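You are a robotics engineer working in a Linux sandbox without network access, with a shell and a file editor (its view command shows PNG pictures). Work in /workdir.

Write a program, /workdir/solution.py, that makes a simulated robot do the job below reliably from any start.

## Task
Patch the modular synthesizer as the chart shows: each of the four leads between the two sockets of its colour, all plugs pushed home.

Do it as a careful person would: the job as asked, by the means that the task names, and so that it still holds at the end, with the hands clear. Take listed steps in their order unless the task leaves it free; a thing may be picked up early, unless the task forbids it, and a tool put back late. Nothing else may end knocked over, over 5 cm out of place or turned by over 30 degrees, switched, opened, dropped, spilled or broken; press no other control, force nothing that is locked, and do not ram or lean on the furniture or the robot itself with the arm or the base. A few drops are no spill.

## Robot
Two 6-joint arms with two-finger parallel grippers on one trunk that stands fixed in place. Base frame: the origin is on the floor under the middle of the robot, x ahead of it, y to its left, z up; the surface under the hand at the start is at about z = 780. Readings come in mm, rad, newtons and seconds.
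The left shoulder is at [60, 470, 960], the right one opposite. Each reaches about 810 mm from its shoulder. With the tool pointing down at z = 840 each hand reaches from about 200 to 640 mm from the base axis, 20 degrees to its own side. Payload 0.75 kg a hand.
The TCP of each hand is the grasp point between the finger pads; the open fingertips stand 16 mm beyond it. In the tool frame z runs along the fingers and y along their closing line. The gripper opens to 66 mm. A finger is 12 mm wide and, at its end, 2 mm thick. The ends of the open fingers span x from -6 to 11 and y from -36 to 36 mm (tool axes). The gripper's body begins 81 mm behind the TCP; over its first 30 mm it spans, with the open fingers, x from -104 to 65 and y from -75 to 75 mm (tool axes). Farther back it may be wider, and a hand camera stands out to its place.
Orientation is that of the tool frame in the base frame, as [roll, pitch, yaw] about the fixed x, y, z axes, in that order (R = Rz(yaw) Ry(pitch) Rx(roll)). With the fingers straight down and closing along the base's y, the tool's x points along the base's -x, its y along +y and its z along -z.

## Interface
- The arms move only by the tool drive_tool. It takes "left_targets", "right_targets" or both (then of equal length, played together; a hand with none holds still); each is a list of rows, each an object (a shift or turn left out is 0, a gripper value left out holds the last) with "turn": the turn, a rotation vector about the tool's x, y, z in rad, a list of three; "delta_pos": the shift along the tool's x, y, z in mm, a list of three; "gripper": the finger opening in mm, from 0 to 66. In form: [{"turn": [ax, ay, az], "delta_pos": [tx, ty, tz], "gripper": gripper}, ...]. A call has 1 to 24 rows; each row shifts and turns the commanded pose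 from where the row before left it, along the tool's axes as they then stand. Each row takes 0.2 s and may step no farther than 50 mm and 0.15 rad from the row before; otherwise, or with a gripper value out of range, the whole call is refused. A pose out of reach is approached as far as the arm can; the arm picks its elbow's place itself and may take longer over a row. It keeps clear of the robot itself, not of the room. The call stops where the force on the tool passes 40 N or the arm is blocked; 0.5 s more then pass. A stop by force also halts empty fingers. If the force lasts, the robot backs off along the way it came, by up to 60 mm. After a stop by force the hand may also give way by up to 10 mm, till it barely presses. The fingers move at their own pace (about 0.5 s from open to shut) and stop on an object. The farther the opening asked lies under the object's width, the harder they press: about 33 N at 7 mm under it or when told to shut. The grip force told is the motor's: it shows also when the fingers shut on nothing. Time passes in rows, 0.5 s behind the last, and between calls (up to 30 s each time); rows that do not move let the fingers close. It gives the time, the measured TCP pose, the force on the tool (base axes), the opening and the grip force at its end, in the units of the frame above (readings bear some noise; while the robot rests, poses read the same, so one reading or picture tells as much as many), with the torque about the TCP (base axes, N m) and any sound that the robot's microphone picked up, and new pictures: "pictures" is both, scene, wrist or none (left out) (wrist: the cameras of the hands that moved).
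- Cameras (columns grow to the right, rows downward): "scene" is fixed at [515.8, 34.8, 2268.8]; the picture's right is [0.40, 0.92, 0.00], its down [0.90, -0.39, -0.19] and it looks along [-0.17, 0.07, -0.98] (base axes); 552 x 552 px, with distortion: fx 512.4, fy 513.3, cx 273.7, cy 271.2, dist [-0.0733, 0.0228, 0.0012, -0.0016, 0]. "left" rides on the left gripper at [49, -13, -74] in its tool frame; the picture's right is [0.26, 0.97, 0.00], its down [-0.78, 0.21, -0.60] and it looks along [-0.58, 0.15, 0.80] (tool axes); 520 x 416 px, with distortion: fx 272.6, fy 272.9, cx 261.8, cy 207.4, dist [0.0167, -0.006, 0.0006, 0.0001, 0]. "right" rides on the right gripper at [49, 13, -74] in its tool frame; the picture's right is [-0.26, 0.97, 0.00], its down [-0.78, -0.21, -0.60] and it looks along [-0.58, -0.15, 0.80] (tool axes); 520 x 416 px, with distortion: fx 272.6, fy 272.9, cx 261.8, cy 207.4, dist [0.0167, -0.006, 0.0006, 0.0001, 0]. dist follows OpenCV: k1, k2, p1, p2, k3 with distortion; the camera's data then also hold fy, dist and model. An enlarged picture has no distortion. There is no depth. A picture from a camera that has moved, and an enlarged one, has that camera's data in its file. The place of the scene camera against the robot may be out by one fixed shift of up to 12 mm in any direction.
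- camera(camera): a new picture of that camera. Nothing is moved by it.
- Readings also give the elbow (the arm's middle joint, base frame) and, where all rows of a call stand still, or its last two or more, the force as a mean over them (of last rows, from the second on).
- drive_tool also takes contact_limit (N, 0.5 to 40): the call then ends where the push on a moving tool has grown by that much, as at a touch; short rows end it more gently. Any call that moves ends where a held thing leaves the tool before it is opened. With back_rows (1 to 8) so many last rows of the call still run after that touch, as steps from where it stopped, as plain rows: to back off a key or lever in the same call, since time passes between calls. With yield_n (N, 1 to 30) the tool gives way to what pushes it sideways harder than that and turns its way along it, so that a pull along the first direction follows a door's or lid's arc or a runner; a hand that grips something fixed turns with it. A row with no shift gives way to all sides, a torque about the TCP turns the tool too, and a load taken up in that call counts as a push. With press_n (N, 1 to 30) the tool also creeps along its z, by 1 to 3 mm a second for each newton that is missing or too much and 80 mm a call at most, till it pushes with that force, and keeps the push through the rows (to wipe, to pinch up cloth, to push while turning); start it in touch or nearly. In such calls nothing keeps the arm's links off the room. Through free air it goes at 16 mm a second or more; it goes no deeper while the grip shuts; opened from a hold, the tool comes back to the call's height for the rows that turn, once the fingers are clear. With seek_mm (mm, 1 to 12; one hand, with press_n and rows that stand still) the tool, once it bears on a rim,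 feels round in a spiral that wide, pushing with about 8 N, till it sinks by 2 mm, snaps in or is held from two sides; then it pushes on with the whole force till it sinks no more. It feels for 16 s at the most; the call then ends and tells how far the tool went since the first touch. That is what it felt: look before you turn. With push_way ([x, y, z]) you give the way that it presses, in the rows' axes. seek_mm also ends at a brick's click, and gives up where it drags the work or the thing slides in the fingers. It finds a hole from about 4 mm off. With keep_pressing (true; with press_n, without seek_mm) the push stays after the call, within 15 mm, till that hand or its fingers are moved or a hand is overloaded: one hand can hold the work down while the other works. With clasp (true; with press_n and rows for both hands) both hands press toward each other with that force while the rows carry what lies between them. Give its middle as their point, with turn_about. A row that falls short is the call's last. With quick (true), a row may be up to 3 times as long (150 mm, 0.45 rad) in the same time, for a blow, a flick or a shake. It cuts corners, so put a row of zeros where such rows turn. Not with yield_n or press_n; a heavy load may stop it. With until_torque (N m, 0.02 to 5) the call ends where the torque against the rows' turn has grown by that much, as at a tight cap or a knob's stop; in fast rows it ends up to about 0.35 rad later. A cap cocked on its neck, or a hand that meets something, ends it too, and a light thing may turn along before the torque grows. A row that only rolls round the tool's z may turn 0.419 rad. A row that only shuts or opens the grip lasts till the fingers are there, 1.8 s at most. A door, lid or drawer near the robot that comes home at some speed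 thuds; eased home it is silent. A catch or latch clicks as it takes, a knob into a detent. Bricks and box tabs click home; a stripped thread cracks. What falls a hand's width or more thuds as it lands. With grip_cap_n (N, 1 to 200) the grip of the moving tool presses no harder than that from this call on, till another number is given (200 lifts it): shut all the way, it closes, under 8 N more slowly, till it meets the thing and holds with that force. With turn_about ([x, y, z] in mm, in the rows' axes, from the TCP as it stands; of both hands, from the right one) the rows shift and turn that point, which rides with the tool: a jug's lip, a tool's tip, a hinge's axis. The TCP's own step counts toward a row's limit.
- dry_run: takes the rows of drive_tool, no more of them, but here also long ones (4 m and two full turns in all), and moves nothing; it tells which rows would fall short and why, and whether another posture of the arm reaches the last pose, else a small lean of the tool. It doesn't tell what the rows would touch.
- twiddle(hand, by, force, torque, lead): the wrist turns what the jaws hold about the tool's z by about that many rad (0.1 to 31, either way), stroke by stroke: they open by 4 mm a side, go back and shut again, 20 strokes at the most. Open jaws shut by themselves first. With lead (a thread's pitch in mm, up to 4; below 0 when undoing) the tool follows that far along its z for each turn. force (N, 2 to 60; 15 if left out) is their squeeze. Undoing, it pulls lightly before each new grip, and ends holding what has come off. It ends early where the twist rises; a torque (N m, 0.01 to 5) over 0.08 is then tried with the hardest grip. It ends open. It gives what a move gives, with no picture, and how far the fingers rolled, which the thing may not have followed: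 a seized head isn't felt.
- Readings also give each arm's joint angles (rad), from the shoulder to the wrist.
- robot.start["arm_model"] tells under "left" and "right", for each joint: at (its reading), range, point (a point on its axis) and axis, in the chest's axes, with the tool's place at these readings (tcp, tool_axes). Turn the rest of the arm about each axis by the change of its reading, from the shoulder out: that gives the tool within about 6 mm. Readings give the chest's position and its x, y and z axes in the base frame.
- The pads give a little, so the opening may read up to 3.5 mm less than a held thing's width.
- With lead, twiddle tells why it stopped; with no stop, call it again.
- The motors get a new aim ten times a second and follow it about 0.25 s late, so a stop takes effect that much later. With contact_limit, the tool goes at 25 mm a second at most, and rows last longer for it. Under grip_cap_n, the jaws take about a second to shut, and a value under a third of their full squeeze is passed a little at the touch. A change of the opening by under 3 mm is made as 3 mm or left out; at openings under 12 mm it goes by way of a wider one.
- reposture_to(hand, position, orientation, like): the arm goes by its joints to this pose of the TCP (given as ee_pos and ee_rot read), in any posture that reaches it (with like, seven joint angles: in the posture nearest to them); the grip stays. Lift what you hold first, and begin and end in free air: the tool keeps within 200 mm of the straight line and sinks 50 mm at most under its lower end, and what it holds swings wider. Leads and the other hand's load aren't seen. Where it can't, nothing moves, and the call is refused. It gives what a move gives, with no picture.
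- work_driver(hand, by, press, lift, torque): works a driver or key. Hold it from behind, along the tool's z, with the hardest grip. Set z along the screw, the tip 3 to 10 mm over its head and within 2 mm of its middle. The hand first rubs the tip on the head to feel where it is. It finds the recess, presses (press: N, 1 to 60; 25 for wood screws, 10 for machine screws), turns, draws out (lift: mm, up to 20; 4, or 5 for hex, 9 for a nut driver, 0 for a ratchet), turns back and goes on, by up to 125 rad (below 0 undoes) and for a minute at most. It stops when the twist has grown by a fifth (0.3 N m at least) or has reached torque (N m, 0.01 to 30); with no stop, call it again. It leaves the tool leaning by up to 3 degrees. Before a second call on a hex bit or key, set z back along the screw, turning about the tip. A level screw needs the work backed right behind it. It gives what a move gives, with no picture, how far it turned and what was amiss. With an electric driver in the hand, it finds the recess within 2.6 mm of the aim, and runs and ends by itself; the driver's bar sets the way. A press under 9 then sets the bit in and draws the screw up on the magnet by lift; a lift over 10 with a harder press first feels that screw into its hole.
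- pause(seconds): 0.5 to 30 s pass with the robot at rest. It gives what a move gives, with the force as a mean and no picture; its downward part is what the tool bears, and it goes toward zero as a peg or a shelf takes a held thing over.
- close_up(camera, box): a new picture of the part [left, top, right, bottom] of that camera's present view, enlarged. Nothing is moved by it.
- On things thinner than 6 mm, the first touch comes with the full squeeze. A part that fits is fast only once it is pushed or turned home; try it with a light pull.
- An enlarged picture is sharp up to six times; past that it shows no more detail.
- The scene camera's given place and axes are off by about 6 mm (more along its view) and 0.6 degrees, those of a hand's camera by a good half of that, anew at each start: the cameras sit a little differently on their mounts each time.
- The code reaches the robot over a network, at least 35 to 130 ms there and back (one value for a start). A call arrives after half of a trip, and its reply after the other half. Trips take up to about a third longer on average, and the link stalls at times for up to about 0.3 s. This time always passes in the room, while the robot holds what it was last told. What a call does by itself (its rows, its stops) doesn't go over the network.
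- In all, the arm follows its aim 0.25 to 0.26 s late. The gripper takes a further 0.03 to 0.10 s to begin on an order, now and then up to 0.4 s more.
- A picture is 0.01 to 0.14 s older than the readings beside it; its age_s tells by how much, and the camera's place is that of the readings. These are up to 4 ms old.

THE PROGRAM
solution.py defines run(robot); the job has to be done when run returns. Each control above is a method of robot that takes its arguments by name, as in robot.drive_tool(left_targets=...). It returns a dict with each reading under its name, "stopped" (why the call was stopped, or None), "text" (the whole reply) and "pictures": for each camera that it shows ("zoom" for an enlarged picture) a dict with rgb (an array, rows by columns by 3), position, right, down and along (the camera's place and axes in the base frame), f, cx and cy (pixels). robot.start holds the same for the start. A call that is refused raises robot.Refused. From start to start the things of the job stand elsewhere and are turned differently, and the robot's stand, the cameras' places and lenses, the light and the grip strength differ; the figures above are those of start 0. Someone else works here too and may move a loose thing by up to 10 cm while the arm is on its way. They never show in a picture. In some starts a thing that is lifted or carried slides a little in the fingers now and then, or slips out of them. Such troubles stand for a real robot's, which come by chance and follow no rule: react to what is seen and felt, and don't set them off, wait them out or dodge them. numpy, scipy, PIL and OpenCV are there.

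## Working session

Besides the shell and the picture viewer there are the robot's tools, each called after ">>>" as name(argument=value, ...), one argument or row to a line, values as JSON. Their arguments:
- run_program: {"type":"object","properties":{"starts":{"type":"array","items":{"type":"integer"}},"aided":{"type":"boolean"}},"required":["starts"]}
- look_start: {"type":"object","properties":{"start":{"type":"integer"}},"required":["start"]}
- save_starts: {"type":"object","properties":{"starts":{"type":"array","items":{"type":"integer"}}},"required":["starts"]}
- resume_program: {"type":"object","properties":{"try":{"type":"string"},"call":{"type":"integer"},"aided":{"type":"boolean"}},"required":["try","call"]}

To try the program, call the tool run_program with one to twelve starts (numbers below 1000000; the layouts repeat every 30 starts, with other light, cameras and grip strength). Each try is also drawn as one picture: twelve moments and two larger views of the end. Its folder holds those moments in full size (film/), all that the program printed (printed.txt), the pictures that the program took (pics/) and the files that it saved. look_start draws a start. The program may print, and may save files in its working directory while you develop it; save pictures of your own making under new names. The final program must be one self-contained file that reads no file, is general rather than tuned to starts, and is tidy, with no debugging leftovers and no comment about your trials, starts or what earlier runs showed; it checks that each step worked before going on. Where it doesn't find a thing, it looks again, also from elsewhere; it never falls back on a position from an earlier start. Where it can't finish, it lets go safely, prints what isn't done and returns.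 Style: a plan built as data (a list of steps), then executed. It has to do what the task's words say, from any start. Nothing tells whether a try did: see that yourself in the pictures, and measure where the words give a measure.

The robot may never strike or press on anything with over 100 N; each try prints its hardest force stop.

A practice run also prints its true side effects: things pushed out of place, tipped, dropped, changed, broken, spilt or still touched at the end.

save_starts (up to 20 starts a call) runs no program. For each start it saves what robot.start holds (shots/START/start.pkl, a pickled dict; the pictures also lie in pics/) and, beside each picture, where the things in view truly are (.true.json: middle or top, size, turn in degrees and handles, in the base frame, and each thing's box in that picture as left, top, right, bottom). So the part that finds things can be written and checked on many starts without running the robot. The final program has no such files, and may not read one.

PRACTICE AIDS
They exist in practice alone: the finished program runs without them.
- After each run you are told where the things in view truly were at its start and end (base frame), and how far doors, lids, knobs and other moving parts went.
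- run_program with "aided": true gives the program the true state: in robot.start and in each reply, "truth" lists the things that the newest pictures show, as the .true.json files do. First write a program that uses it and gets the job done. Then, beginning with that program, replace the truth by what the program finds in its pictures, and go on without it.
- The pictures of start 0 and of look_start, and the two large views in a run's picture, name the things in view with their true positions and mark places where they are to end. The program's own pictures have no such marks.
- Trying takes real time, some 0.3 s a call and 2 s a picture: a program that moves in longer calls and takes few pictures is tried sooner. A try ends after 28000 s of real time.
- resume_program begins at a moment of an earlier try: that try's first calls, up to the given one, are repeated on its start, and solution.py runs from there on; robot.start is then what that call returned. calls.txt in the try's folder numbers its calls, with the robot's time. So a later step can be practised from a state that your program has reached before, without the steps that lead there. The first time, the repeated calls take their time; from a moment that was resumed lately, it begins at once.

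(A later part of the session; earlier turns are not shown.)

```bash
cd /workdir; cat src/g_job.py
```

```text
# ---------------------------------------------------------------- the steps of the job

HOME = 0.8  # a plug that is seen to stand less proud than this is home
TUG = 12  # a cord that pulls harder than this (N) would tow the synthesizer


class Job:
    def __init__(self, robot):
        self.hands = [Hand(robot, "left"), Hand(robot, "right")]
        self.scene = Camera(robot, "scene")
        self.panel, self.chart = Panel(), Chart()
        self.room = Room(self.panel, self.chart)
        self.planner = Planner(self.room, self.hands)
        self.pairs, self.rows = None, {}
        # For each filled socket, how far from home its plug was last seen to be.
        self.heights = {}
        self.attempts = Counter()
        self.carried = None

    def look(self, hand, target=None, width=0, doubt=1.5):
        view = hand.look(target, width)
        view.fingers, view.doubt = [(each.tool, each.opening) for each in self.hands], doubt
        return view

    def travel(self, hand, end, grip=None):
        hand.follow(self.planner.way_to(hand, end)[1], grip)

    def park(self, *hands):
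        for hand in hands or self.hands:
            if np.abs(hand.joints - hand.parked).max() > 0.1:
                if self.room.from_gear is None:
                    hand.go(hand.parked)
                else:
                    self.travel(hand, hand.parked)

    # -- finding things

    def wide_views(self):
        """The desk as a whole: from above and then, should that not do, from each hand."""
        yield self.scene.look()
        for hand, (across, dip) in itertools.product(self.hands, ((560, 1.45), (80, 1.2))):
            target = np.array([380, across * hand.sign, DESK])
            for q in itertools.islice(hand.viewpoints(target, slope(bearing(target - hand.chain.shoulder), dip), 500), 1):
                hand.go(q, grip=66)
                view = hand.look()
                self.park()
                yield view

    def find_panel(self):
        for wide in self.wide_views():
            _, rough = self.panel.search(wide)
            score, self.panel.pose = self.panel.search(self.scene.look(rough[:3, 3], 700))
            views = [self.scene.look(place(self.panel.pose, (u, 0, 0)), 210) for u in (-75, 75)]
            if score > 0.6 and self.panel.locate(views, doubt=(15, 15, 15, 0.002, 0.002, 0.05)) >= 20:
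                self.scene.pose = views[0].pose
                self.panel.learn(views)
                return
        raise Trouble("the synthesizer is not to be seen")

    def find_chart(self):
        """Of the things that look like the chart, takes the one that fits best; one that can be read goes first."""
        best = (0.55, None)
        for wide in self.wide_views():
            for rough in self.chart.candidates(wide):
                for view in (wide, self.scene.look(rough[:3, 3], 460)):
                    score, found = self.chart.refine(view, rough)
                    best = max(best, (score + (self.chart.read(view, found) is not None), found), key=score_of)
            if best[0] > 0.8:
                break
        if best[1] is None:
            raise Trouble("the chart is not to be seen")
        wide = self.scene.look()
        self.chart.pose, self.chart.match = best[1], self.chart.refine(wide, best[1])[0]
        self.room.survey(wide)

    def read_chart(self):
        self.survey()
        middle = place(self.chart.pose, (0, -45, 0))
        from_hands = (view for _, view in self.close_views(middle, 4, 520, dips=(1.15, 1.35), distances=(470, 400, 330)))
        for view in itertools.chain([self.scene.look(middle, 500)], from_hands):
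            self.pairs = self.chart.read(view, self.chart.refine(view, self.chart.pose)[1])
            if self.pairs is not None:
                return
        raise Trouble("the chart cannot be read")

    def survey(self):
        """Looks at the desk anew, since things on it may have been moved."""
        self.park()
        wide = self.scene.look()
        for _ in range(2):
            view = self.scene.look(self.panel.pose[:3, 3], 360)
            if self.panel.locate([view], 12, doubt=(15, 15, 0.01, 1e-5, 1e-5, 0.05)) >= 20:
                break
            _, self.panel.pose = self.panel.search(wide)
        else:
            raise Trouble("the synthesizer is not to be seen")
        found = self.scene.pose @ inverse(view.pose) @ self.panel.pose
        if np.abs(gap(self.panel.pose, found) * (1, 1, 0, 0, 0, 150)).max() > 1:
            self.panel.pose = found
        score, found = self.chart.refine(wide, self.chart.pose)
        if score < self.chart.match - 0.12:
            self.find_chart()
        elif score > 0.6:
            self.chart.pose = found
        self.room.survey(wide)

    def sight_panel(self, hand, views, reach):
        count = self.panel.locate(views, reach)
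        if count >= 15:
            hand.learn(views[0].pose)
        return count >= 15

    def calibrate(self, side):
        """Fits a hand's model to views of the panel from several sides."""
        hand = self.hands[side == "right"]
        target = place(self.panel.pose, (-90 * hand.sign, -10, 0))
        ways = [slope(0, 1.5)] + [slope(hand.sign * azimuth, dip) for azimuth in (-1.7, -0.85, 0, 0.85) for dip in (1.3, 0.85)]
        options = [q for way in ways for q in hand.viewpoints(target, way, 230)
                   if self.planner.roominess(shifted(hand.chain.forward(q)[0], -40 * UP), 66) > 1]
        tried = []
        while len(hand.sightings) < 4:
            if len(tried) == min(9, len(options)):
                raise Trouble(f"the {hand.side} hand's camera does not find the panel")
            tried.append(max(options, key=lambda q: min((np.linalg.norm((q - old)[3:] * (1, 1.5, 0.7)) for old in tried), default=0)))
            self.travel(hand, tried[-1])
            view = hand.look()
            self.panel.locate_roughly(view)
            self.sight_panel(hand, [view], 5)
        self.park()

    def close_views(self, target, count, width=200, dips=(0.95, 1.15), distances=(270, 330, 400), but=None):
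        """Views of a place from different sides, one by one, first by the nearer hand."""
        used = []
        for hand in sorted(self.hands, key=lambda hand: np.linalg.norm(target - hand.chain.shoulder)):
            ahead, other = bearing(target - hand.chain.shoulder), self.planner.other(hand)
            ways = [slope(ahead + turn, dip) for dip in dips for turn in (0.7, -0.7, 1.4, -1.4, 0.35, -0.35, 0, 2.2, -2.2)]
            for post in self.planner.lookouts(hand, target, ways, distances, but):
                if all(angle_between(post.way, way) > 0.4 for way in used) and self.planner.unhindered([post], other.body(other.parked)):
                    self.park(other)
                    self.travel(hand, post.joints, grip=50)
                    used.append(post.way)
                    yield hand, self.look(hand, target, width)
                    if len(used) == count:
                        return

    def sightlines(self, view, colour, near):
        """For each patch in a view that looks like a loose plug of the colour, the points where that plug may be."""
        eye, found = view.pose[:3, 3], []
        for pixel in blobs(view, colour, near):
            ray = view.ray(pixel)
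            line = eye + np.outer((DESK + np.arange(3, 130, 1.5) - eye[2]) / ray[2], ray)
            taken = [np.linalg.norm(line - standing(self.panel.socket(socket), -PIN).middle, axis=1).min() < 8
                     for socket, its in self.room.filled.items() if its == colour]
            on_chart = from_box(place(inverse(self.chart.pose), line), (*-self.chart.HALF, 0), (*self.chart.HALF, 0)).min() < 2
            if any(taken) or on_chart or np.linalg.norm(line[0] - self.panel.pose[:3, 3]) > 480:
                continue
            line = line[self.room.from_known(line) > 2]
            if len(line):
                _, (share,) = Plug.guess([view], colour, line[:1]).fit([view], colour)
                found.append((share - 0.3 * (self.room.lookup(self.room.from_gear, line[0]) < 0), line))
        return [line for share, line in sorted(found, key=score_of, reverse=True) if share > 0.35]

    def overviews(self, colour):
        """Views in which to seek a lead, from above and then from the hands: (view, the place it is aimed at)."""
        side = np.sign(np.mean([SOCKETS[socket][0] for socket in self.pairs[colour]]))
        for u in (220, 0, -220):
            spot = place(self.panel.pose, (u * side, -20, -40))
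            self.park()
            yield self.scene.look(spot, 480), spot
        for u, v in itertools.product((250, 0, -250), (-110, 10)):
            spot = place(self.panel.pose, (u * side, v, -40))
            for _, view in self.close_views(spot + 30 * UP, 2, 480, distances=(400, 330, 270)):
                yield view, spot

    def find_leads(self):
        """Notes how far back on the desk each lead lies."""
        for colour in self.pairs:
            view, spot = next(self.overviews(colour))
            rows = [place(inverse(self.panel.pose), line[0])[1] for line in self.sightlines(view, colour, spot)[:2]]
            self.rows[colour] = np.mean(rows) if rows else 0

    def note_filled(self, colour, socket):
        self.room.filled[socket] = colour
        self.heights.pop(socket, None)

    def is_seated(self, plug):
        return any(np.linalg.norm((plug.middle - self.panel.socket(socket)) * (1, 1, 0.25)) < 10 and plug.way[2] < -0.9
                   for socket in self.room.filled)

    def find_plugs(self, colour, count, thorough):
        """Up to so many loose plugs of the colour that lie together, as handles."""
        tried = []
        for overview, spot in itertools.islice(self.overviews(colour), None if thorough else 2):
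            lines = self.sightlines(overview, colour, spot)
            for line in lines[:3]:
                if any(np.linalg.norm(line - old, axis=1).min() < 12 for old in tried):
                    continue
                near = [line] + [other for other in lines if 0 < np.linalg.norm(other[0] - line[0]) < 150][:count - 1]
                tried += [other[0] for other in near]
                views, wides, plugs = [overview], [overview], []
                target, width = (line[0] + near[-1][0]) / 2 + 10 * UP, 170 + np.linalg.norm(near[-1][0] - line[0])
                for hand, view in self.close_views(target, 4, width):
                    views.append(view)
                    wides.append(self.look(hand, target, 520))
                    fits = [Plug.find(views, colour, other) for other in near] if len(views) > 2 else []
                    plugs = [plug for plug, shares in fits if sum(share > 0.6 for share in shares) >= 3 and not self.is_seated(plug)]
                    if len(plugs) == len(near) or fits and max(max(shares[1:]) for _, shares in fits) < 0.45:
                        break
                if plugs:
                    pair = plugs if np.linalg.norm(plugs[-1].middle - plugs[0].middle) > 9 else [plugs[0], None]
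                    cords = [trace(wides, colour, plug, self.room.solid) for plug in pair if plug]
                    caught = self.room.caught(cords) if count == 2 else [None]
                    return [Handle(*parts) for parts in zip(pair, cords, pair[::-1], caught)]
        return []

    def cord_views(self, target):
        self.park()
        return [self.scene.look(target, 560)] + [view for _, view in self.close_views(target, 4, 560, distances=(400, 330, 270))]

    def follow_cord(self, colour, plug):
        """Points along a plug's cord. If it gets lost, as over the desk's edge, it is sought again from where it was last seen."""
        views = self.cord_views(plug.middle + 20 * UP)
        cord = trace(views, colour, plug, self.room.solid)
        if len(cord) * CORD_STEP < CORD - 80:
            cord = trace(views + self.cord_views(cord[-1])[1:], colour, plug, self.room.solid)
        return cord

    def map_cords(self, but):
        """Traces the cords that start from sockets, but for the one of this colour."""
        plugs = [(colour, standing(self.panel.socket(socket), -PIN)) for socket, colour in self.room.filled.items() if colour != but]
        views = self.cord_views(self.panel.pose[:3, 3] + 70 * UP) if plugs else []
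        self.room.cords = np.empty((0, 3))
        for colour, plug in plugs:
            if self.room.from_cords(plug.middle) > 6:
                self.room.cords = np.vstack([self.room.cords, trace(views, colour, plug, self.room.solid)])

    # -- taking a plug and pushing it in

    def follow_plug(self, hand, plug, colour):
        """Where a plug under the hand now is: the hand may have shoved its cord."""
        if abs(plug.way @ unit(plug.middle - (hand.tool @ hand.mount)[:3, 3])) > 0.78:
            return plug  # seen from its end, it cannot be placed any better
        views = [self.look(hand, plug.middle, 120, doubt=0.3)]
        seen, (share,) = plug.fit(views, colour, doubt=(1.5, 0.04))
        if share < 0.65:
            moved = plug.search(views, colour, 0, [(10, 0, 0), (0, 10, 0)], [0.2 * UP, 0.12 * np.cross(UP, plug.way)])
            moved, (better,) = moved.fit(views, colour, doubt=(3, 0.1), ties=[(0, UP, 0.7)])
            if better > share + 0.15:
                seen, share = moved, better
        if share < 0.4:
            raise Trouble(f"the {colour} plug is no longer where it was")
        return seen

    def grip(self, grasp, colour):
        """Shuts the fingers on the plug; returns where it then is in the hand."""
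        hand, plug, by_cord = grasp.hand, grasp.handle.plug, grasp.handle.behind > 0

        def over(height):
            T = tool_for(grasp.held, grasp.under, plug, grasp.approach)
            q = hand.chain.solve(shifted(T, height * rising(T)), grasp.pick)
            if q is None or self.planner.roominess(shifted(T, max(4, height) * rising(T))) < 0.1:
                raise Trouble(f"the {colour} plug is out of reach")
            return q

        def followed():
            return plug if by_cord else self.follow_plug(hand, plug, colour)

        self.park(self.planner.other(hand))
        self.travel(hand, over(35), grip=APART)
        hand.go(over(18), pace=15)
        plug = followed()
        hand.go(over(6), pace=10)
        for _ in range(3):
            T = hand.chain.forward(over(-0.5))[0]
            for _ in range(4):
                hand.edge(T, FINGER_END * UP, push=1)
                if np.linalg.norm(gap(hand.tool, T)[:3]) < 1.5:
                    break
            before, plug = plug, followed()
            if np.linalg.norm(plug.middle - before.middle) < 2.5:
                break
        if np.linalg.norm(plug.middle - before.middle) > 7:
            raise Trouble(f"the {colour} plug slides away from the hand")
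        hand.send([hand.aims] * 5, grip=0)
        if not by_cord:
            self.check_grip(hand)
        held = plug.moved(inverse(hand.tool))
        return Plug(held.middle * (1, 0, 1), held.way * (1, 0, 1))
< truncated lines 291-348 >
...None
        start = loose if anchor is None else standing(anchor, -PIN)
        places = self.planner.resting_places(start.middle, socket, anchor)

        def endings(grasp):
            return self.planner.lay_downs(grasp, places, anchor) + self.planner.drags(grasp, places, anchor)

        caught = [handle for handle in handles if handle.caught]
        grasp = self.planner.shift(caught or handles, endings, whim)
        if grasp is None or grasp.cost > 7 + whim and not caught:
            cord = self.follow_cord(colour, start)
            if np.linalg.norm(cord - standing(self.panel.socket(socket), -PIN).middle, axis=1).min() < 5:
                self.note_filled(colour, socket)
                return True
            if anchor is not None and cord[-1, 2] < DESK - 15:
                return self.hoist(colour, cord, whim)
            by_cord = self.planner.shift(cord_handles(cord, self.room.cords, anchor is not None, loose), endings, whim)
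            if by_cord is None and anchor is None:
                by_cord = self.planner.shift(cord_handles(cord, self.room.cords, True, None), endings, whim)
            grasp = min(filter(None, (grasp, by_cord)), key=cost_of, default=None)
        if grasp is None:
            return False
        end, behind, heights = grasp.hand.chain.forward(grasp.end)[0], grasp.handle.behind, None
        if behind:
            # High enough for the hanging plug to clear the case, if the cord allows that.
            heights = [85 + 0.8 * behind]
            if anchor is not None:
                across = max(np.linalg.norm((point - anchor)[:2]) for point in (grasp.handle.plug.middle, place(end, grasp.held.middle)))
                heights = [min(heights[0], start.at(LENGTH)[2] - DESK + np.sqrt(max(0, (CORD - behind - 10) ** 2 - (across + 20) ** 2)))]
        self.carry(grasp, colour, heights)
        return True

    @staticmethod
    def check_grip(hand):
        if not 6.5 < hand.opening < 12.5:
            raise Trouble("the plug is not in the fingers")

    def measure(self, hand, held, colour, socket):
        """Where the held plug is (tool axes), as both hands' cameras see it against the panel, and how surely."""
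        views, mouth = [], self.panel.socket(socket)
        for looking in (self.planner.other(hand), hand):
            target = held.moved(hand.tool).at(PIN)
            pair = [self.look(looking, mouth, 260), self.look(looking, target, 90, doubt=0.15)]
            if not self.sight_panel(looking, pair, 8):
                pair[1].doubt = 1
            views.append(pair[1])
        x, y, z = hand.tool[:3, :3].T
        plug = Plug(held.middle * (1, 0, 1), held.way * (1, 0, 1)).moved(hand.tool)
        between_pads = [(MIDDLE + offset, y, 0.7) for offset in (-50, 50)]
        fits = [plug.fit(views, colour, (4, 0.15), between_pads)]
        if fits[0][1][0] < 0.7:
            fits.append(plug.search(views, colour, MIDDLE, [4 * x, 4 * z], [0.2 * y]).fit(views, colour, (4, 0.15), between_pads))
        seen, shares = max(fits, key=lambda fit: fit[1][0])
        return seen.moved(inverse(hand.tool)), shares[0] - 0.2 * (views[0].doubt == 1)

    def watch(self, hand, held, colour, socket, posts):
        """Brings the other hand to the post where it best makes out the held plug: (that plug, how surely, the post)."""
        watcher, tried = self.planner.other(hand), []
        while posts and len(tried) < 4:
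            post = next((post for post in posts if all(angle_between(post.way, old.way) > 0.3 for *_, old in tried)), posts[0])
            posts = [other for other in posts if angle_between(post.way, other.way) > 0.1]
            self.travel(watcher, post.joints, grip=60)
            tried.append((*self.measure(hand, held, colour, socket), post))
            if tried[-1][1] > 0.6:
                break
        seen, share, best = max(tried, key=lambda sight: sight[1])
        if share < 0.38:
            raise Trouble("the plug in the fingers cannot be made out")
        if best is not post:
            self.travel(watcher, best.joints)
        return seen, share, best

    def insert(self, grasp, held, colour, socket):
        hand, mouth = grasp.hand, self.panel.socket(socket)
        approach = hand.chain.forward(grasp.end)[0][:3, :3] @ grasp.under

        def at(height, aim=mouth):
            return tool_for(held, grasp.under, standing(aim, height), approach)

        def over(height):
            q = hand.chain.solve(at(height), grasp.end)
            if q is None or self.planner.roominess(at(-PIN), LOOSE, but=socket) < 0.2:
                raise Trouble("the plug sits badly in the fingers")
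            return q

        def tip():
            return place(hand.tool, held.at(0)) - mouth

        def sinks(aim):
            """Lowers the pin at an aim, and rubs it round where it meets the rim."""
            stalls = 0
            for _ in range(16):
                off, height = np.linalg.norm((mouth + tip() - aim)[:2]), tip()[2]
                if height < -3 or stalls == 2:
                    break
                lower = height - 2.5 if height > 4 or height < -1.5 or off < 0.9 else max(height - 1, 1.5)
                hand.edge(at(lower, aim), held.at(0), push=0 if height > 0.5 else 2 if height > -1.5 else 4)
                stalls = stalls + 1 if height < 0.5 and tip()[2] > height - 0.3 else 0
            for turn in range(7):
                if tip()[2] > -3:
                    hand.edge(at(tip()[2] - 2, aim + 1.8 * heading(turn)), held.at(0), push=2)
            return tip()[2] < -3

        hand.follow(self.planner.way_in(hand, over(HOVER), held))
        self.check_grip(hand)
        hand.feel()
        posts = grasp.posts
        for turn, radius in enumerate((0, 0, 0, 1.6, 1.6, 1.6)):
            if turn % 2 == 0:
                hand.go(over(HOVER), held.at(0), pace=10)
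                held, sure, used = self.watch(hand, held, colour, socket, posts)
                posts = sorted(posts, key=lambda post: angle_between(post.way, used.way) < 0.3)
            hand.go(over(9), held.at(0), pace=10)
            seen, share = self.measure(hand, held, colour, socket)
            # A worse fit than before means that something is now in the way of the view.
            if share > max(0.55, min(sure - 0.1, 0.75)):
                held = seen
            if sinks(mouth + radius * heading(2.1 * turn)) and self.push_home(hand, held, colour, socket):
                return
            hand.rest()
            for _ in range(3):
                if tip()[2] < 2:
                    hand.edge(at(tip()[2] + 6, mouth + tip() * (1, 1, 0)), held.at(0))
        raise Trouble("the pin does not find the socket")

    def push_home(self, hand, held, colour, socket):
        """Pushes a plug harder and harder till it snaps, and lets go of it; tells whether it went in rather than jammed."""
        tip, mouth = held.at(0), self.panel.socket(socket)
        upright = tool_for(held, (0, 1, 0), standing(place(hand.tool, tip) * (1, 1, 0), 0), hand.tool[:3, 1])
        for push in (5, 7, 9, 11, 13, 15, 18, 21, 24, 27):
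            text = hand.edge(shifted(upright, (place(hand.tool, tip)[2] - 1) * UP), tip, push, gain=1)
            depth = (mouth - place(hand.tool, tip))[2]
            if depth > 6.3:
                self.carried, self.planner.picked, self.planner.laid = None, [], []
                self.note_filled(colour, socket)
            elif push >= 9 and self.carried:
                return False
            if "snap" in text or depth > PIN + 1.5:
                break
        hand.edge(shifted(upright, (place(hand.tool, tip)[2] - 1) * UP), tip, np.clip(push, 12, 20), gain=1)
        hand.rest()
        self.let_go(hand)
        self.park(self.planner.other(hand), hand)
        return True

    def let_go(self, hand):
        """Opens a hand and draws it back the way it points, out from between the cords."""
        hand.rest(grip=LOOSE)
        if self.planner.roominess(shifted(hand.tool, -25 * hand.tool[:3, 2]), LOOSE) > 0.3:
            hand.move_by(-25 * hand.tool[:3, 2], pace=10)
        hand.move_by(self.planner.way_out(hand.tool), pace=25)

    def height_in(self, hand, colour, socket):
        """How far a plug in the socket is from home, or infinity if the hand's camera shows none there."""
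        home = standing(self.panel.socket(socket), -PIN)
        pair = [self.look(hand, home.at(PIN), 260), self.look(hand, home.middle, 90, doubt=0.2)]
        if not self.panel.locate(pair, 10):
            return np.inf
        upright = [(MIDDLE, way, 0.3) for way in np.eye(3)[:2]]
        plug = Plug.likeliest(pair[1:], colour, home.middle + np.outer(np.arange(13), UP), np.tile(home.way, (13, 1)))
        seen, (share,) = plug.fit(pair[1:], colour, (3, 0.03), upright)
        return seen.middle[2] - home.middle[2] if share > 0.55 else np.inf

    def check_plugs(self, sockets):
        """Measures how far the plugs in the sockets are from home. A view in which something hides a plug's foot makes it
        seem proud, so it is looked at from several sides if need be, and the least counts."""
        for socket in sockets:
            self.heights[socket] = np.inf
        for socket in sockets:
            views = self.close_views(self.panel.socket(socket) + 14 * UP, 6, dips=(0.65, 0.85), but=socket)
            while not self.is_home(socket) and (hand := next(views, [None])[0]):
                for other in sockets:
                    if not self.is_home(other) and hand.sees(self.panel.socket(other), 430):
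                        self.heights[other] = min(self.heights[other], self.height_in(hand, self.room.filled[other], other))

    def anchor(self, colour):
        """The mouth of a socket that holds a plug of the colour, or None."""
        return next((self.panel.socket(socket) for socket, its in self.room.filled.items() if its == colour), None)

    def plug_in(self, colour, socket):
        """Puts a loose plug of the colour into the socket. One that lies badly is first laid elsewhere."""
        whim = min(self.attempts[socket], 2)
        self.attempts[socket] += 1
        for bearable in (6.5 if whim < 2 else 0, 7, 8.5, 10, np.inf):
            if socket in self.room.filled:
                return
            self.survey()
            self.map_cords(colour)
            anchor = self.anchor(colour)
            hardness = self.planner.hardness(socket, FLAT if anchor is None else RAISED)
            handles = self.find_plugs(colour, 2 if anchor is None else 1, thorough=anchor is None or whim == 2)
            if not handles and anchor is None:
                raise Trouble(f"no {colour} plug is to be seen")
            grasp = self.planner.grasp(handles, socket, anchor is None, whim)
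            cost = np.inf if grasp is None else grasp.cost - hardness - whim + 10 * any(handle.caught for handle in handles)
            if cost <= bearable or not self.shift(colour, socket, handles, anchor, whim):
                break
        if grasp is None:
            raise Trouble(f"the {colour} plug cannot be taken as it lies")
        self.insert(grasp, self.take(grasp, colour), colour, socket)

    def push_again(self, colour, socket):
        """Takes hold of a plug that stands proud, and pushes it once more."""
        self.survey()
        self.map_cords(colour)
        handle = Handle(standing(self.panel.socket(socket), min(self.heights[socket], PIN / 2) - PIN))
        del self.room.filled[socket]  # for the time, it does not count as being in the way
        try:
            grasp = self.planner.grasp([handle], socket, False, 1)
            if grasp is None:
                raise Trouble(f"the plug in {socket} cannot be taken")
            self.push_home(grasp.hand, self.grip(grasp, colour), colour, socket)
        finally:
            self.room.filled[socket] = colour

    def patch(self, colour, socket):
        """Puts a plug in and sees it home."""
        self.plug_in(colour, socket)
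        if socket not in self.heights:
            self.check_plugs([socket])
        if HOME <= self.heights[socket] < np.inf:
            self.push_again(colour, socket)
            self.check_plugs([socket])

    def inspect(self):
        """Looks at every plug that was put in. One that no view shows counts as out."""
        self.survey()
        self.map_cords(None)
        self.check_plugs(list(self.room.filled))
        self.room.filled = {socket: colour for socket, colour in self.room.filled.items() if self.heights[socket] < np.inf}
        self.park()

    def is_home(self, socket):
        return self.heights.get(socket, np.inf) < HOME

    def plan(self):
        """The steps that are left."""
        proud = [(colour, socket) for socket, colour in self.room.filled.items() if not self.is_home(socket)]
        return [("patch", colour, socket) for colour, socket in proud + self.planner.order(self.pairs, self.rows)]

    def recover(self):
        """After trouble: lays a held plug back where it came from, and parks both hands."""
        carried, self.carried = self.carried, None
        if carried and carried[0].opening > 0.7:
            self.park(self.planner.other(carried[0]))
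            carried[0].move_by(25 * UP, pace=10)
            self.lay_down(*carried)
        for hand in self.hands:
            if hand.opening < LOOSE - 3:
                self.let_go(hand)
        self.park()


# ---------------------------------------------------------------- the plan

PREPARATION = [("park",), ("find_panel",), ("find_chart",), ("calibrate", "left"), ("calibrate", "right"),
               ("read_chart",), ("find_leads",)]
TRIES, ROUNDS = 4, 3


def attempt(job, step):
    """Runs a step, given as the name of one of the job's methods and its arguments; tells whether it worked."""
    try:
        getattr(job, step[0])(*step[1:])
        return True
    except Exception as trouble:  # whatever it was, the hands still have to let go safely
        print(f"{' '.join(step)}: {trouble}")
        return False


def carry_out(job, plan):
    """Runs the steps in turn, each a few times if need be; tells whether all of them worked."""
    worked = []
    for step in plan:
        for _ in range(TRIES):
            done = attempt(job, step)
            if done:
                break
            any(attempt(job, ("recover",)) for _ in range(TRIES))
        worked.append(done)
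    return all(worked)


def run(robot):
    job = Job(robot)
    if not all(carry_out(job, [step]) for step in PREPARATION):
        print("Not done: no lead is patched.")
        return
    for _ in range(ROUNDS):
        plan = job.plan()
        if plan:
            carry_out(job, plan + [("inspect",)])
    missing = [f"{colour} plug in {socket}" for colour, pair in job.pairs.items() for socket in pair if not job.is_home(socket)]
    print("Not done: " + ", ".join(missing) if missing else "All four leads are patched, and all plugs were seen to be home.")
```

```bash
cd /workdir; cat src/f_plan.py
```

```text
# ---------------------------------------------------------------- choosing grasps, viewpoints and ways

APART, LOOSE = 24, 16  # the opening of the fingers before they take a plug, and when they let go of it
HOVER = 16  # the height of the pin over the panel while it is measured
HOIST = 15  # how high over the desk the middle of a hanging plug is lifted
TRAILING = 25  # how far the hand draws back while it sets down a plug that it holds by the cord

# Grasps as (side, angle): the usual ones for a plug that lies flat, and for one whose cord holds its tail up.
FLAT, RAISED = ((1, 52), (-1, 45)), ((1, 45), (1, 38))

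# How far the fingers may reach past a plug's axis, and at what cost. A cord's place is less sure, so deeper is better there.
DEPTHS, CORD_DEPTHS = ((6.5, 0), (4.5, 0.2), (3, 1.5)), ((14, -1), (10, -0.6))

Grasp = namedtuple("Grasp", "cost hand handle held under approach pick end posts", defaults=(None, None, None))
# A place at which to take a lead: a plug, or a piece of cord so far behind the loose plug that is treated as one.
# The cords are the points that the hand has to mind there; the fellow is the lead's other plug, if that is loose too.
# Caught tells after how many points the plug's cord runs in under other gear. The stretch is the cord next to that piece.
Handle = namedtuple("Handle", "plug cords fellow caught behind loose stretch", defaults=(None, None, None, 0, None, None))
Post = namedtuple("Post", "way distance joints line body")


def hold(side, degrees, depth=5):
    """A plug between the fingers, at an angle to them, and the way square to it in which they come on (tool axes).

    With side 1 its pin points to the side of the hand's camera, which then has a good view of it."""
    angle = np.radians(degrees)
    way = np.array([side * np.sin(angle), 0, np.cos(angle)])
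    under = np.array([-side * np.cos(angle), 0, np.sin(angle)])
    corners = np.array([(x, 0, FINGER_END) for x in finger_size(0)[:2]])
    return Plug(way * ((corners @ way).max() + 20 - MIDDLE) + under * ((corners @ under).max() - depth), way), under


def tool_for(held, under, plug, approach):
    """The pose of the tool that has a held plug where another is, the fingers coming on in the given way."""
    R = axes(plug.way, approach) @ axes(held.way, under).T
    return pose(R, plug.middle - R @ held.middle)


def standing(socket, height):
    """A plug upright over a socket's mouth, with its tip at that height."""
    return Plug(socket + (height + MIDDLE) * UP, -UP)


def lying(tip, azimuth, dip):
    """A plug with its tip on the desk."""
    return Plug(tip - 4 * np.sin(dip) * UP - MIDDLE * slope(azimuth, dip), slope(azimuth, dip))


def rising(T):
    """The way up in which the fingers leave what lies between them untouched."""
    return unit(UP - 0.95 * T[2, 1] * T[:3, 1])


def cord_handles(cord, others, far, loose):
    """Handles on a traced cord, near the loose plug at which the trace begins, or near the one at its far end."""
    along = np.arange(len(cord)) * CORD_STEP
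    behind = LENGTH - MIDDLE + (CORD - along if far else along)
    return [Handle(Plug(cord[k], (cord[k + 2] - cord[k - 2]) * (1 if far else -1)),
                   np.vstack([others, cord[abs(along - along[k]) > 45]]),
                   behind=behind[k], loose=loose, stretch=cord[abs(along - along[k]) <= 45])
            for k in range(2, len(cord) - 3, 3) if 40 < behind[k] < 175]


def within_tether(point, handle, anchor):
    return anchor is None or np.linalg.norm(point - anchor) < CORD - handle.behind - 20


class Planner:
    def __init__(self, room, hands):
        self.room, self.hands = room, hands
        self.random = np.random.default_rng(0)
        # Where leads were reached for, and where they were let go of, since a plug last went in.
        self.picked, self.laid = [], []

    def other(self, hand):
        return self.hands[hand is self.hands[0]]

    def roominess(self, T, opening=APART, held=None, but=None, spare=0):
        """The hand's least clearance, less so much to spare, in shares of what each part of it needs."""
        points = hand_shape(opening)
        needed = np.clip(2 + 0.1 * (FINGER_END - points[:, 2]), 2, 14)
        if held is not None:
            points, needed = np.vstack([points, held.at((0, PIN, MIDDLE, LENGTH))]), np.r_[needed, 4, 8, 8, 5]
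        return float(((self.room.clearance(place(T, points), but) - spare) / needed).min())

    @staticmethod
    def tightness(roominess):
        return np.inf if roominess < 0.45 else 3 * max(0, 1.6 - roominess) ** 2

    @staticmethod
    def strain(hand, q):
        """A cost for postures in which the arm is stretched or the wrist nearly straight."""
        return 4 * max(0, 0.9 - q[2]) ** 2 + 6 * max(0, 0.7 - q[4]) ** 2 + 8 * max(0, 0.35 - hand.chain.slack(q))

    @staticmethod
    def snag(T, handle):
        """A cost for the cords that the open hand would pinch or shove as it comes down on a handle."""
        if handle.cords is None:
            return 0
        lifts = np.arange(0, 110, 4.0)[:, None]
        if handle.behind:
            local = place(inverse(T), handle.cords)
            if (level_with_fingers(local, 4) & (abs(local[:, 1]) < APART / 2 + 2)).any():
                return np.inf
            # A cord that curves sideways just above the handle is pushed off by a finger.
            passed = place(inverse(T), handle.stretch - lifts[:12, None] * rising(T))
            astray = (level_with_fingers(passed, 2) & (abs(passed[..., 1]) > APART / 2 - 4)).any()
            return 3 * astray + min(3, 0.3 * (cKDTree(hand_shape(APART)).query(local)[0] < 11).sum())
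        # A cord that is shoved close behind its plug takes the plug along.
        local = place(inverse(shifted(T, -8 * rising(T))), handle.cords - lifts[..., None] * rising(T))
        shoved = (lifts * (np.min([from_box(local, *box) for box in HAND_BOXES], axis=0) < 2)).max(0)
        return min(4.5, (shoved * np.clip((260 - CORD_STEP * np.arange(len(shoved))) / 160, 0, 1)).max() / 6)

    def shove(self, poses, opening, held=None):
        """A cost for the patched cords that the hand would meet on its way through the poses, and carry along."""
        if not len(self.room.cords):
            return 0
        local = [place(inverse(T), self.room.cords) for T in poses]
        lengths = [np.linalg.norm(gap(A, B) * (1, 1, 1, 80, 80, 80)) for A, B in zip(poses, poses[1:])]
        counts = [1 + int(length / 8) for length in lengths]
        local = np.concatenate([np.linspace(a, b, count + 1)[1:] for a, b, count in zip(local, local[1:], counts)])
        carried = 10 + np.minimum(np.cumsum(np.repeat(np.divide(lengths, counts), counts)[::-1])[::-1], 70)
        near, gaps = np.linalg.norm(local + 100 * UP, axis=2) < 175, np.full(local.shape[:2], np.inf)
        gaps[near] = np.minimum(from_hand(local[near], opening), np.inf if held is None else held.distance(local[near]))
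        return float(np.sqrt((np.clip((7 - gaps) / 8, 0, 1) * carried[:, None]).max(0).sum())) / 6

    def lanes(self, T, held):
        """Straight ways in which a hand may come to hover at T, and then sink: (cost, the step back to where they begin)."""
        back, home = bearing(-T[:3, 2]), shifted(T, -(HOVER + PIN) * UP)
        yield self.shove([shifted(T, 140 * UP), home], 10, held), 34 * UP
        for turn, rise in itertools.product((0, -0.8, 0.8), (0.8, 0.15)):
            way = slope(back + turn, -rise)
            if all(self.roominess(shifted(T, length * way), 10, held, spare=spare) > 1
                   for length, spare in ((80, 9), (55, 0), (32, 0), (15, 0))):
                yield 0.3 + 0.3 * abs(turn) + self.shove([shifted(T, 140 * way), T, home], 10, held), 80 * way

    def picks(self, hand, handle, side, degrees):
        """The ways to take a handle at this angle: (cost, held plug, way under it, approach, joint angles)."""
        lowest = axes(handle.plug.way, -UP + 1e-3)
        for roll in np.radians([0, -10, 10, -20, 20, *range(30, 331, 15)]):
            approach = lowest @ heading(roll)
            options = []
            for depth, cost in DEPTHS + (CORD_DEPTHS if handle.behind else ()):
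                held, under = hold(side, degrees, depth)
                T = tool_for(held, under, handle.plug, approach)
                if T[2, 2] < -0.3:
                    tight = max(self.tightness(self.roominess(shifted(T, lift * rising(T)))) for lift in (2.5, 30))
                    options.append((cost + tight, depth, held, T))
            cost, _, held, T = min(options, default=(np.inf,) * 4)
            q = hand.posture(T) if cost < np.inf else None
            if q is not None:
                cost += self.strain(hand, q) + self.snag(T, handle) + 0.7 * self.shove([shifted(T, 150 * UP), T], APART)
                cost += 2 * (lowest[2, 0] - approach[2]) ** 2
                yield cost, held, under, approach, q

    def insertions(self, hand, socket, side, degrees):
        """The ways to push a held plug into a socket: (cost, approach, joint angles over the socket)."""
        mouth, (held, under) = self.room.panel.socket(socket), hold(side, degrees)
        for azimuth in np.radians(np.arange(-180, 180, 12)):
            T = tool_for(held, under, standing(mouth, -PIN), heading(azimuth))
            cost = max(self.tightness(self.roominess(shifted(T, -back * T[:3, 2]), LOOSE, but=socket)) for back in (0, 30))
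            hovering, least = shifted(T, (HOVER + PIN) * UP), np.inf
            q, home = (hand.posture(each) if cost < np.inf else None for each in (hovering, T))
            if q is not None and home is not None and hand.may_push(home):
                for lane, _ in self.lanes(hovering, held):
                    least = min(least, lane)
                    if least < 0.6:
                        break
                yield cost + 2 * self.strain(hand, q) + least, heading(azimuth), q

    def hardness(self, socket, grasps):
        """The least cost of pushing a plug into a socket with one of these grasps."""
        hand = self.hands[SOCKETS[socket][0] > 0]
        return min([8] + [cost for grasp in grasps for cost, *_ in self.insertions(hand, socket, *grasp)])

    def order(self, pairs, rows):
        """The sockets still to be filled, lead by lead, in the order that leaves the hands most room."""
        filled = self.room.filled
        middles = {colour: np.mean([SOCKETS[socket][0] for socket in pair]) for colour, pair in pairs.items()}

        @functools.lru_cache(None)
        def hardness(socket, neighbours, grasps):
            self.room.filled = dict.fromkeys(neighbours)
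            return self.hardness(socket, grasps)

        def cost(leads):
            total, done = 0, list(filled)
            for _, sockets in leads:
                # The first plug drags the second into the open if it goes to the socket that is farther in.
                total += 2.5 * (abs(SOCKETS[sockets[0]][0]) > abs(SOCKETS[sockets[-1]][0]))
                for socket in sockets:
                    near = frozenset(other for other in done if math.dist(SOCKETS[other], SOCKETS[socket]) < 70)
                    total += hardness(socket, near, RAISED if socket == sockets[-1] else FLAT)
                    done.append(socket)
            # The leads that lie in front go first if they can, so that the others are not dragged across them.
            # So do those that go to the middle of the panel, so that no hand has to reach past an arch.
            return total + sum(0.6 * (rows[a] > rows[b]) + 6 * (middles[a] / middles[b] > 1)
                               for (a, _), (b, _) in itertools.combinations(leads, 2))

        left = [[(colour, sockets) for sockets in itertools.permutations(s for s in pairs[colour] if s not in filled) if sockets]
                for colour in pairs]
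        best = min((leads for choice in itertools.product(*filter(None, left)) for leads in itertools.permutations(choice)), key=cost)
        self.room.filled = filled
        return [(colour, socket) for colour, sockets in best for socket in sockets]

    def landing(self, plug, fellow, turn):
        """A cost for where a lead's other plug will come to lie, when this one is given a turn and put in first.

        The cord springs toward the side on which it lay. It should leave that plug off the end of the case."""
        panel = self.room.panel.pose
        u, v, _ = place(inverse(panel), plug.middle)
        toward = -panel[:3, 1] if fellow is None else fellow.middle - plug.middle
        rearward = toward @ panel[:3, 1]
        wanted = panel[:3, :3] @ (np.sign(u), 0.85 * np.sign(rearward), 0)
        cost = min(4, (angle_between(turn @ axes(plug.way, toward)[:, 0], wanted) / 1.1) ** 2)
        return cost + (rearward > 0) * (2 + np.clip(v + rearward, 0, 45) / 15)

    def grasp(self, handles, socket, first, whim=0):
        """The best way to take one of the plugs and push it into the socket, or None. Whim makes the choice vary."""
        found = []
        for hand, side, degrees in itertools.product(self.hands, (-1, 1), (30, 38, 45, 52, 60, 70)):
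            picks = [(handle, *pick) for handle in handles
                     for pick in sorted(self.picks(hand, handle, side, degrees), key=cost_of)[:5]]
            ends = self.insertions(hand, socket, side, degrees) if picks else []
            ends = [(cost + whim * self.random.random(), *rest) for cost, *rest in ends]
            bias = ((degrees - 46) / 16) ** 2 + whim * self.random.random()
            for (handle, taking, held, under, approach, pick), (putting, way, end) in itertools.product(picks, ends):
                plug = handle.plug
                cost = taking + putting + bias + 0.2 * np.abs(end - pick)[3:].sum() + (side < 0) * (0.3 + 2 * abs(plug.way[2]))
                if first:
                    cost += self.landing(plug, handle.fellow, axes(-UP, way) @ axes(plug.way, approach).T)
                    # A hand that comes from the side with the cord toward it sweeps the other plug against the case.
                    cost += 5 * (side < 0) * (abs(way @ self.room.panel.pose[:3, 0]) > 0.75)
                found.append(Grasp(cost, hand, handle, held, under, approach, pick, end))
        found = sorted(found, key=cost_of)[:300]
        found = [grasp._replace(cost=grasp.cost + 0.3 * abs(self.twist(grasp))) for grasp in found]
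        target, posts, best = self.room.panel.socket(socket) + (HOVER + 8) * UP, {}, None
        for grasp in sorted(found, key=cost_of):
            if best is not None and grasp.cost > best.cost:
                break
            watcher = self.other(grasp.hand)
            if watcher not in posts:
                ways = [slope(azimuth, dip) for azimuth in np.radians(range(0, 360, 15)) for dip in (0.45, 0.6, 0.8)]
                posts[watcher] = list(self.lookouts(watcher, target, ways, (340, 430, 540), socket))
            across = grasp.hand.chain.forward(grasp.end)[0][:3, 1]
            ranked = sorted((2 * (0.85 - abs(post.way @ across)) + post.distance / 1000, k)
                            for k, post in enumerate(posts[watcher]) if abs(post.way @ across) > 0.35)
            free = self.unhindered([posts[watcher][k] for _, k in ranked], grasp.hand.body(grasp.end))
            if free:
                cost = grasp.cost + 3 * max(0, 0.65 - abs(free[0].way @ across))
                best = grasp._replace(cost=cost, posts=free) if best is None or cost < best.cost else best
        return best

    def brink(self, *points):
        """A cost for leaving parts of a lead so near the desk's front edge that its plug may go over."""
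        return max(0, 90 + self.room.edge - min(point[0] for point in points)) ** 2 / 600

    def resting_places(self, near, socket, anchor):
        """Places in the open from where a plug is easy to bring to the socket: (cost, its tip, its azimuth).

        The cord runs to the anchor if its other plug is in, else away from the case."""
        panel, found = self.room.panel.pose, []
        ends = {(hand, grasp): min((cost for cost, *_ in self.insertions(hand, socket, *grasp)), default=np.inf)
                for hand in self.hands for grasp in FLAT + ((1, 60),)}
        for u, v in itertools.product((-250, -220, 220, 250), (-80, -40, 0, 40)):
            spot = place(panel, (u, v, RADIUS - PANEL_HEIGHT))
            if np.linalg.norm(spot - near) > 420 or anchor is not None and np.linalg.norm(spot - anchor) > 250:
                continue
            ahead = bearing(-u * panel[:3, 0] if anchor is None else spot - anchor)
            for turn in (-0.5, 0, 0.5) if anchor is None else (-1.2, -0.6, 0, 0.6, 1.2):
                tip = spot + MIDDLE * heading(ahead + turn)
                handle = Handle(lying(tip, ahead + turn, 0 if anchor is None else 0.15))
                costs = [pick[0] + end for (hand, grasp), end in ends.items() if end < np.inf
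                         for pick in self.picks(hand, handle, *grasp)]
                if costs:
                    found.append((min(costs) + abs(turn) + abs(v + 20) / 60, tip, ahead + turn))
        return found

    @staticmethod
    def poses_for(grasp, options):
        """For the cheapest places of what the fingers hold, poses of the tool: (cost, pose)."""
        return [(cost + abs(roll), tool_for(grasp.held, grasp.under, laid, axes(laid.way, -UP) @ heading(roll)))
                for cost, laid in sorted(options, key=cost_of)[:10] for roll in (0, -0.5, 0.5)]

    def lay_downs(self, grasp, places, anchor):
        """Poses of the tool that lay the plug in one of the places, if the cord behind it is straight: (cost, pose)."""
        handle, rear, found = grasp.handle, self.room.panel.pose[:3, 1], []
        bend = 0 if handle.loose is None else np.linalg.norm(handle.loose.middle - handle.plug.at(MIDDLE - handle.behind)) / 30
        for cost, tip, azimuth in places:
            if handle.fellow is not None:
                # The two plugs of a lead stay on their own sides, and the rear one is moved if it can be.
                side = np.sign((handle.plug.middle - handle.fellow.middle) @ rear)
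                step = lying(tip, azimuth, 0).middle - handle.fellow.middle
                if side * step @ rear < 30 or np.linalg.norm(step) > 200:
                    continue
                cost += 2 * (side < 0)
            for dip in (0,) if anchor is None else (0.3, 0.55, 0.8):
                plug = lying(tip, azimuth, dip)
                laid = Plug(plug.at(MIDDLE + handle.behind), plug.way)
                if within_tether(laid.middle, handle, anchor) and (
                        not handle.behind or self.room.clearance(laid.at((0, MIDDLE, LENGTH))).min() > 12 * dip):
                    found.append((cost + dip + bend + self.brink(tip, laid.middle), laid))
        return self.poses_for(grasp, found)

    def drags(self, grasp, places, anchor):
        """Poses of the tool that bring the plug near one of the places, if the cord behind it keeps its shape."""
        handle, found = grasp.handle, []
        if handle.loose is None or not places:
            return []
        costs, tips, azimuths = (np.array(column) for column in zip(*places))
        pivot, T = pose(position=handle.plug.middle), tool_for(grasp.held, grasp.under, handle.plug, grasp.approach)
        for turn, way, length in itertools.product((-1.2, -0.6, 0, 0.6, 1.2), np.arange(12) * np.pi / 6, (30, 55, 80, 110)):
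            move = nudged(pivot, np.r_[length * heading(way), turn * UP]) @ inverse(pivot)
            plug, held = handle.loose.moved(move), place(move, handle.plug.middle)
            if within_tether(held, handle, anchor):
                off = np.linalg.norm((tips - plug.at(0))[:, :2], axis=1) / 25 + 1 - np.cos(azimuths - bearing(plug.way))
                found.append(((costs + off).min() + 0.5 * abs(turn) + self.brink(*plug.at((0, LENGTH)), held), plug, move @ T))
        return [(cost, T) for cost, plug, T in sorted(found, key=cost_of)[:12]
                if self.room.from_known(plug.at((0, MIDDLE, LENGTH))).min() > 20]

    def hoists(self, grasp, tail):
        """Poses of the tool that set a hanging plug down on the desk, as far from the other plug's tail as the cord allows.

        The cord is held level, so that the plug hangs beyond the fingers."""
        behind, found = grasp.handle.behind, []
        reach = np.sqrt(max(0, (CORD - behind) ** 2 - (DESK + behind + HOIST - tail[2]) ** 2))
        for azimuth in np.radians(range(0, 360, 15)):
            over, spot = (np.r_[(tail + (reach + more) * heading(azimuth))[:2], DESK] for more in (-TRAILING, 35))
            cost = max(0, 40 - self.room.clearance(spot + 40 * UP)) / 8 + np.linalg.norm(spot - grasp.handle.plug.middle) / 100
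            found.append((cost + self.brink(spot - (50, 0, 0)), Plug(over + 0.7 * behind * UP, slope(azimuth, 0.2))))
        return self.poses_for(grasp, found)

    def shift(self, handles, endings, whim=0):
        """The best way to take a lead by one of the handles, at any angle, and bring it to one of the endings; or None."""
        picks = []
        for handle, hand, side, degrees in itertools.product(handles, self.hands, (-1, 1), (45, 60, 75, 90)):
            bias = ((degrees - 80) / 35) ** 2 + (handle.behind / 75) ** 2 + whim * self.random.random()
            bias += 3.5 * sum(np.linalg.norm(handle.plug.middle - old) < 18 for old in self.picked)
            picks += [Grasp(cost + bias, hand, handle, *rest)
                      for cost, *rest in sorted(self.picks(hand, handle, side, degrees), key=cost_of)[:2]]
        best = Grasp(np.inf, *[None] * 5)
        for grasp in sorted(picks, key=cost_of):
            for then, T in endings(grasp) if grasp.cost < best.cost else ():
                cost = grasp.cost + then + 2.5 * sum(np.linalg.norm(T[:3, 3] - old) < 22 for old in self.laid)
                if cost < best.cost:
                    T = shifted(T, 2.5 * UP)
                    cost += self.tightness(self.roominess(T))
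                    end = grasp.hand.posture(T) if cost < best.cost else None
                    if end is not None:
                        cost += self.strain(grasp.hand, end) + 0.4 * np.abs(end - grasp.pick)[3:].sum()
                        best = min(best, grasp._replace(cost=cost, end=end), key=cost_of)
        return best if best.hand else None

    @staticmethod
    def twist(grasp):
        """How far the plug, and its cord with it, turns about its own axis on the way to the socket."""
        turns = [grasp.hand.chain.forward(q)[0][:3, :3] for q in np.linspace(grasp.pick, grasp.end, 8)]
        return sum(spin_of(a.T @ b) @ grasp.held.way for a, b in zip(turns, turns[1:]))

    def lookouts(self, hand, target, ways, distances, but=None):
        """Postures, clear of the cords, from which a hand's camera sees the target; in the order of the ways."""
        for way in ways:
            line = target - np.outer(np.arange(14, 340, 6), way)
            if self.room.clearance(line, but).min() < 3 or but and self.room.from_cords(line).min() < 5:
                continue
            for distance in distances:
                for q in hand.viewpoints(target, way, distance):
                    T = hand.chain.forward(q)[0]
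                    if self.roominess(shifted(T, -30 * UP), 66) > 1.5 and self.room.from_arches(place(T, hand_shape(66))).min() > 0:
                        yield Post(way, distance, q, line[5:], hand.body(q))
                        break

    @staticmethod
    def unhindered(posts, body):
        """The posts that the other arm's body neither crowds nor blinds."""
        tree = cKDTree(body)
        return [post for post in posts if tree.query(post.line)[0].min() > 16 and tree.query(post.body)[0].min() > 85]

    def crossing(self, hand, end, point, height, detour):
        """The postures at which a way that rises, crosses and sinks again turns. A detour bends it toward the robot."""
        stops = []
        for q in (hand.joints, end):
            T = hand.chain.forward(q)[0]
            rise = DESK + height - place(T, point)[2]
            raised = (hand.chain.solve(shifted(T, rise * (UP - inward * unit(T[:3, 3] - hand.chain.shoulder))), q)
                      for inward in (0, 0.5) if rise > 5)
            stops.append(next((high for high in raised if high is not None and high[2] > 0.4), q))
        if detour:
            between = np.mean(stops, axis=0)
            R = hand.chain.forward(between)[0][:3, :3]
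            middle = np.mean([place(hand.chain.forward(q)[0], point) for q in stops], axis=0)
            stops.insert(1, hand.chain.solve(pose(R, middle - detour * self.room.panel.pose[:3, 1] - R @ point), between))
        return [q for q in stops if q is not None and q is not hand.joints and q is not end] + [end]

    def way_to(self, hand, end, held=None, pace=40, heights=None):
        """A way to a posture that is no higher or longer than it takes to keep clear: (cost, joint angles)."""
        point, opening = FINGER_END * UP if held is None else held.middle, round(hand.opening)
        other = self.other(hand)
        in_the_way = cKDTree(other.body(other.joints))
        heights = heights or ((230, 290, 350) if held is None else (0, 90, 120, 150, 190, 240))
        detours = (0, 60, 120) if held is not None and len(self.room.cords) else (0,)
        best = (np.inf, None)
        for cost, height, detour in sorted((0.1 * 2 ** k + detour / 100, height, detour)
                                           for k, height in enumerate(heights) for detour in detours):
            if cost >= best[0]:
                break
            stops = self.crossing(hand, end, point, height, detour)
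            path = [q for a, b in zip([hand.joints] + stops, stops) for q in hand.route(a, b, point, pace)]
            poses = [hand.chain.forward(q)[0] for q in path]
            cost += self.shove([hand.tool] + poses, opening, held)
            if cost < best[0]:
                ends = [place(T, point) for T in (hand.tool, poses[-1])]
                # Away from its ends, the way has to leave more room.
                spare = [min(30, 0.3 * min(np.linalg.norm(place(T, point) - p) for p in ends)) for T in poses]
                room = min((min(self.roominess(shifted(T, -more * UP), opening, held), in_the_way.query(hand.body(q))[0].min() / 50)
                            for q, T, more in zip(path, poses, spare) if more > 3), default=np.inf)
                best = min(best, (cost + 12 * max(0, 1.1 - room), path), key=cost_of)
        return best

    def way_in(self, hand, end, held):
        """The best way to bring a held plug to hover at a posture, up to where its last, straight lane begins."""
        T, best = hand.chain.forward(end)[0], (np.inf, [end])
        for lane, step in sorted(self.lanes(T, held), key=cost_of):
            start = hand.chain.solve(shifted(T, step), end) if lane + 0.3 < best[0] else None
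            if start is not None:
                cost, path = self.way_to(hand, start, held, 30)
                best = min(best, (lane + cost, path), key=cost_of)
        return best[1]

    def way_out(self, T):
        """The best step to take an open hand out from between the cords."""
        back = bearing(-T[:3, 2])
        ways = [(0, -T[:3, 2]), (0.5, UP)] + [(0.5, slope(back + turn, -rise)) for turn in (0, -0.8, 0.8) for rise in (0.8, 0.15)]
        return 60 * min(ways, key=lambda way: way[0] + self.shove([T, shifted(T, 110 * way[1])], LOOSE) + max(
            self.tightness(self.roominess(shifted(T, length * way[1]), LOOSE)) for length in (20, 40, 60)))[1]
```

```bash
cd /workdir; sed -n 285,360p src/g_job.py; ls runs | tail -5
```

```text
            raise Trouble(f"the {colour} plug slides away from the hand")
        hand.send([hand.aims] * 5, grip=0)
        if not by_cord:
            self.check_grip(hand)
        held = plug.moved(inverse(hand.tool))
        return Plug(held.middle * (1, 0, 1), held.way * (1, 0, 1))

    def take(self, grasp, colour):
        """Picks the lead up; returns where its plug, or the piece of cord, then is in the hand."""
        hand, held = grasp.hand, self.grip(grasp, colour)
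        self.carried = (hand, held, shifted(hand.tool, 2 * UP), hand.joints)
        hand.move_by(35 * rising(hand.tool), pace=15)
        if hand.opening < 0.7:
            raise Trouble(f"the {colour} lead is not in the fingers")
        return held

    def lay_down(self, hand, held, T, near, heights=None):
        """Brings the tool to a pose, in a posture near the given one, and lets go. What it holds comes down trailing."""
        trailing = 0 if heights is None else TRAILING * (T[:3, :3] @ held.way) * (1, 1, 0)
        above, down = (hand.chain.solve(shifted(T, step), near) for step in (30 * UP + trailing, 0))
        if above is None or down is None:
            raise Trouble("the place for the plug is out of reach")
        hand.follow(self.planner.way_to(hand, above, held, 25, heights)[1], contact_limit=TUG)
        hand.go(down, pace=10)
        self.release(hand)

    def release(self, hand):
        hand.rest(grip=APART)
        self.carried = None
        self.planner.laid.append(hand.tool[:3, 3])
        hand.move_by(35 * rising(hand.tool), pace=15)

    def free(self, hand, held, handle):
        """Draws a held lead straight up from where it runs under other gear: a pull along the desk would drag that gear."""
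        spot = handle.cords[handle.caught - 1]
        outward = (spot - hand.chain.shoulder) * (1, 1, 0)
        for height, pace in ((handle.caught * CORD_STEP, 25), (CORD + LENGTH + 10, 7)):
            goal = spot + 25 * self.room.away_from_gear(spot) + height * UP
            for tilt in (0, 0.4, 0.8):
                R = spin(tilt * unit(np.cross(hand.tool[:3, 2], outward))) @ hand.tool[:3, :3]
                q = hand.chain.solve(pose(R, goal - R @ held.middle), hand.joints)
                if q is not None and q[2] > 0.4:
                    hand.go(q, held.middle, pace)
                    break

    def carry(self, grasp, colour, heights):
        """Takes a lead, and lays it down where the grasp ends."""
        self.planner.picked.append(grasp.handle.plug.middle)
        end, held = grasp.hand.chain.forward(grasp.end)[0], self.take(grasp, colour)
        if grasp.handle.caught:
            self.free(grasp.hand, held, grasp.handle)
        self.lay_down(grasp.hand, held, end, grasp.end, heights)

    def hoist(self, colour, cord, whim):
        """Lifts a plug that hangs over the desk's edge back onto the desk; tells whether it could."""
        handles = cord_handles(cord, self.room.cords, True, None)
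        grasp = self.planner.shift(handles, lambda grasp: self.planner.hoists(grasp, cord[0]), whim)
        if grasp is not None:
            self.carry(grasp, colour, [grasp.handle.behind + HOIST])
        return grasp is not None

    def shift(self, colour, socket, handles, anchor, whim):
        """Lays a loose plug where it is better to be had, taking it by its cord if need be; tells whether it could."""
        loose = handles[0].plug if handles else None
        start = loose if anchor is None else standing(anchor, -PIN)
        places = self.planner.resting_places(start.middle, socket, anchor)

        def endings(grasp):
            return self.planner.lay_downs(grasp, places, anchor) + self.planner.drags(grasp, places, anchor)

        caught = [handle for handle in handles if handle.caught]
        grasp = self.planner.shift(caught or handles, endings, whim)
        if grasp is None or grasp.cost > 7 + whim and not caught:
            cord = self.follow_cord(colour, start)
            if np.linalg.norm(cord - standing(self.panel.socket(socket), -PIN).middle, axis=1).min() < 5:
                self.note_filled(colour, socket)
059_start231
059_start236
059_start237
059_start249
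059_start250
```

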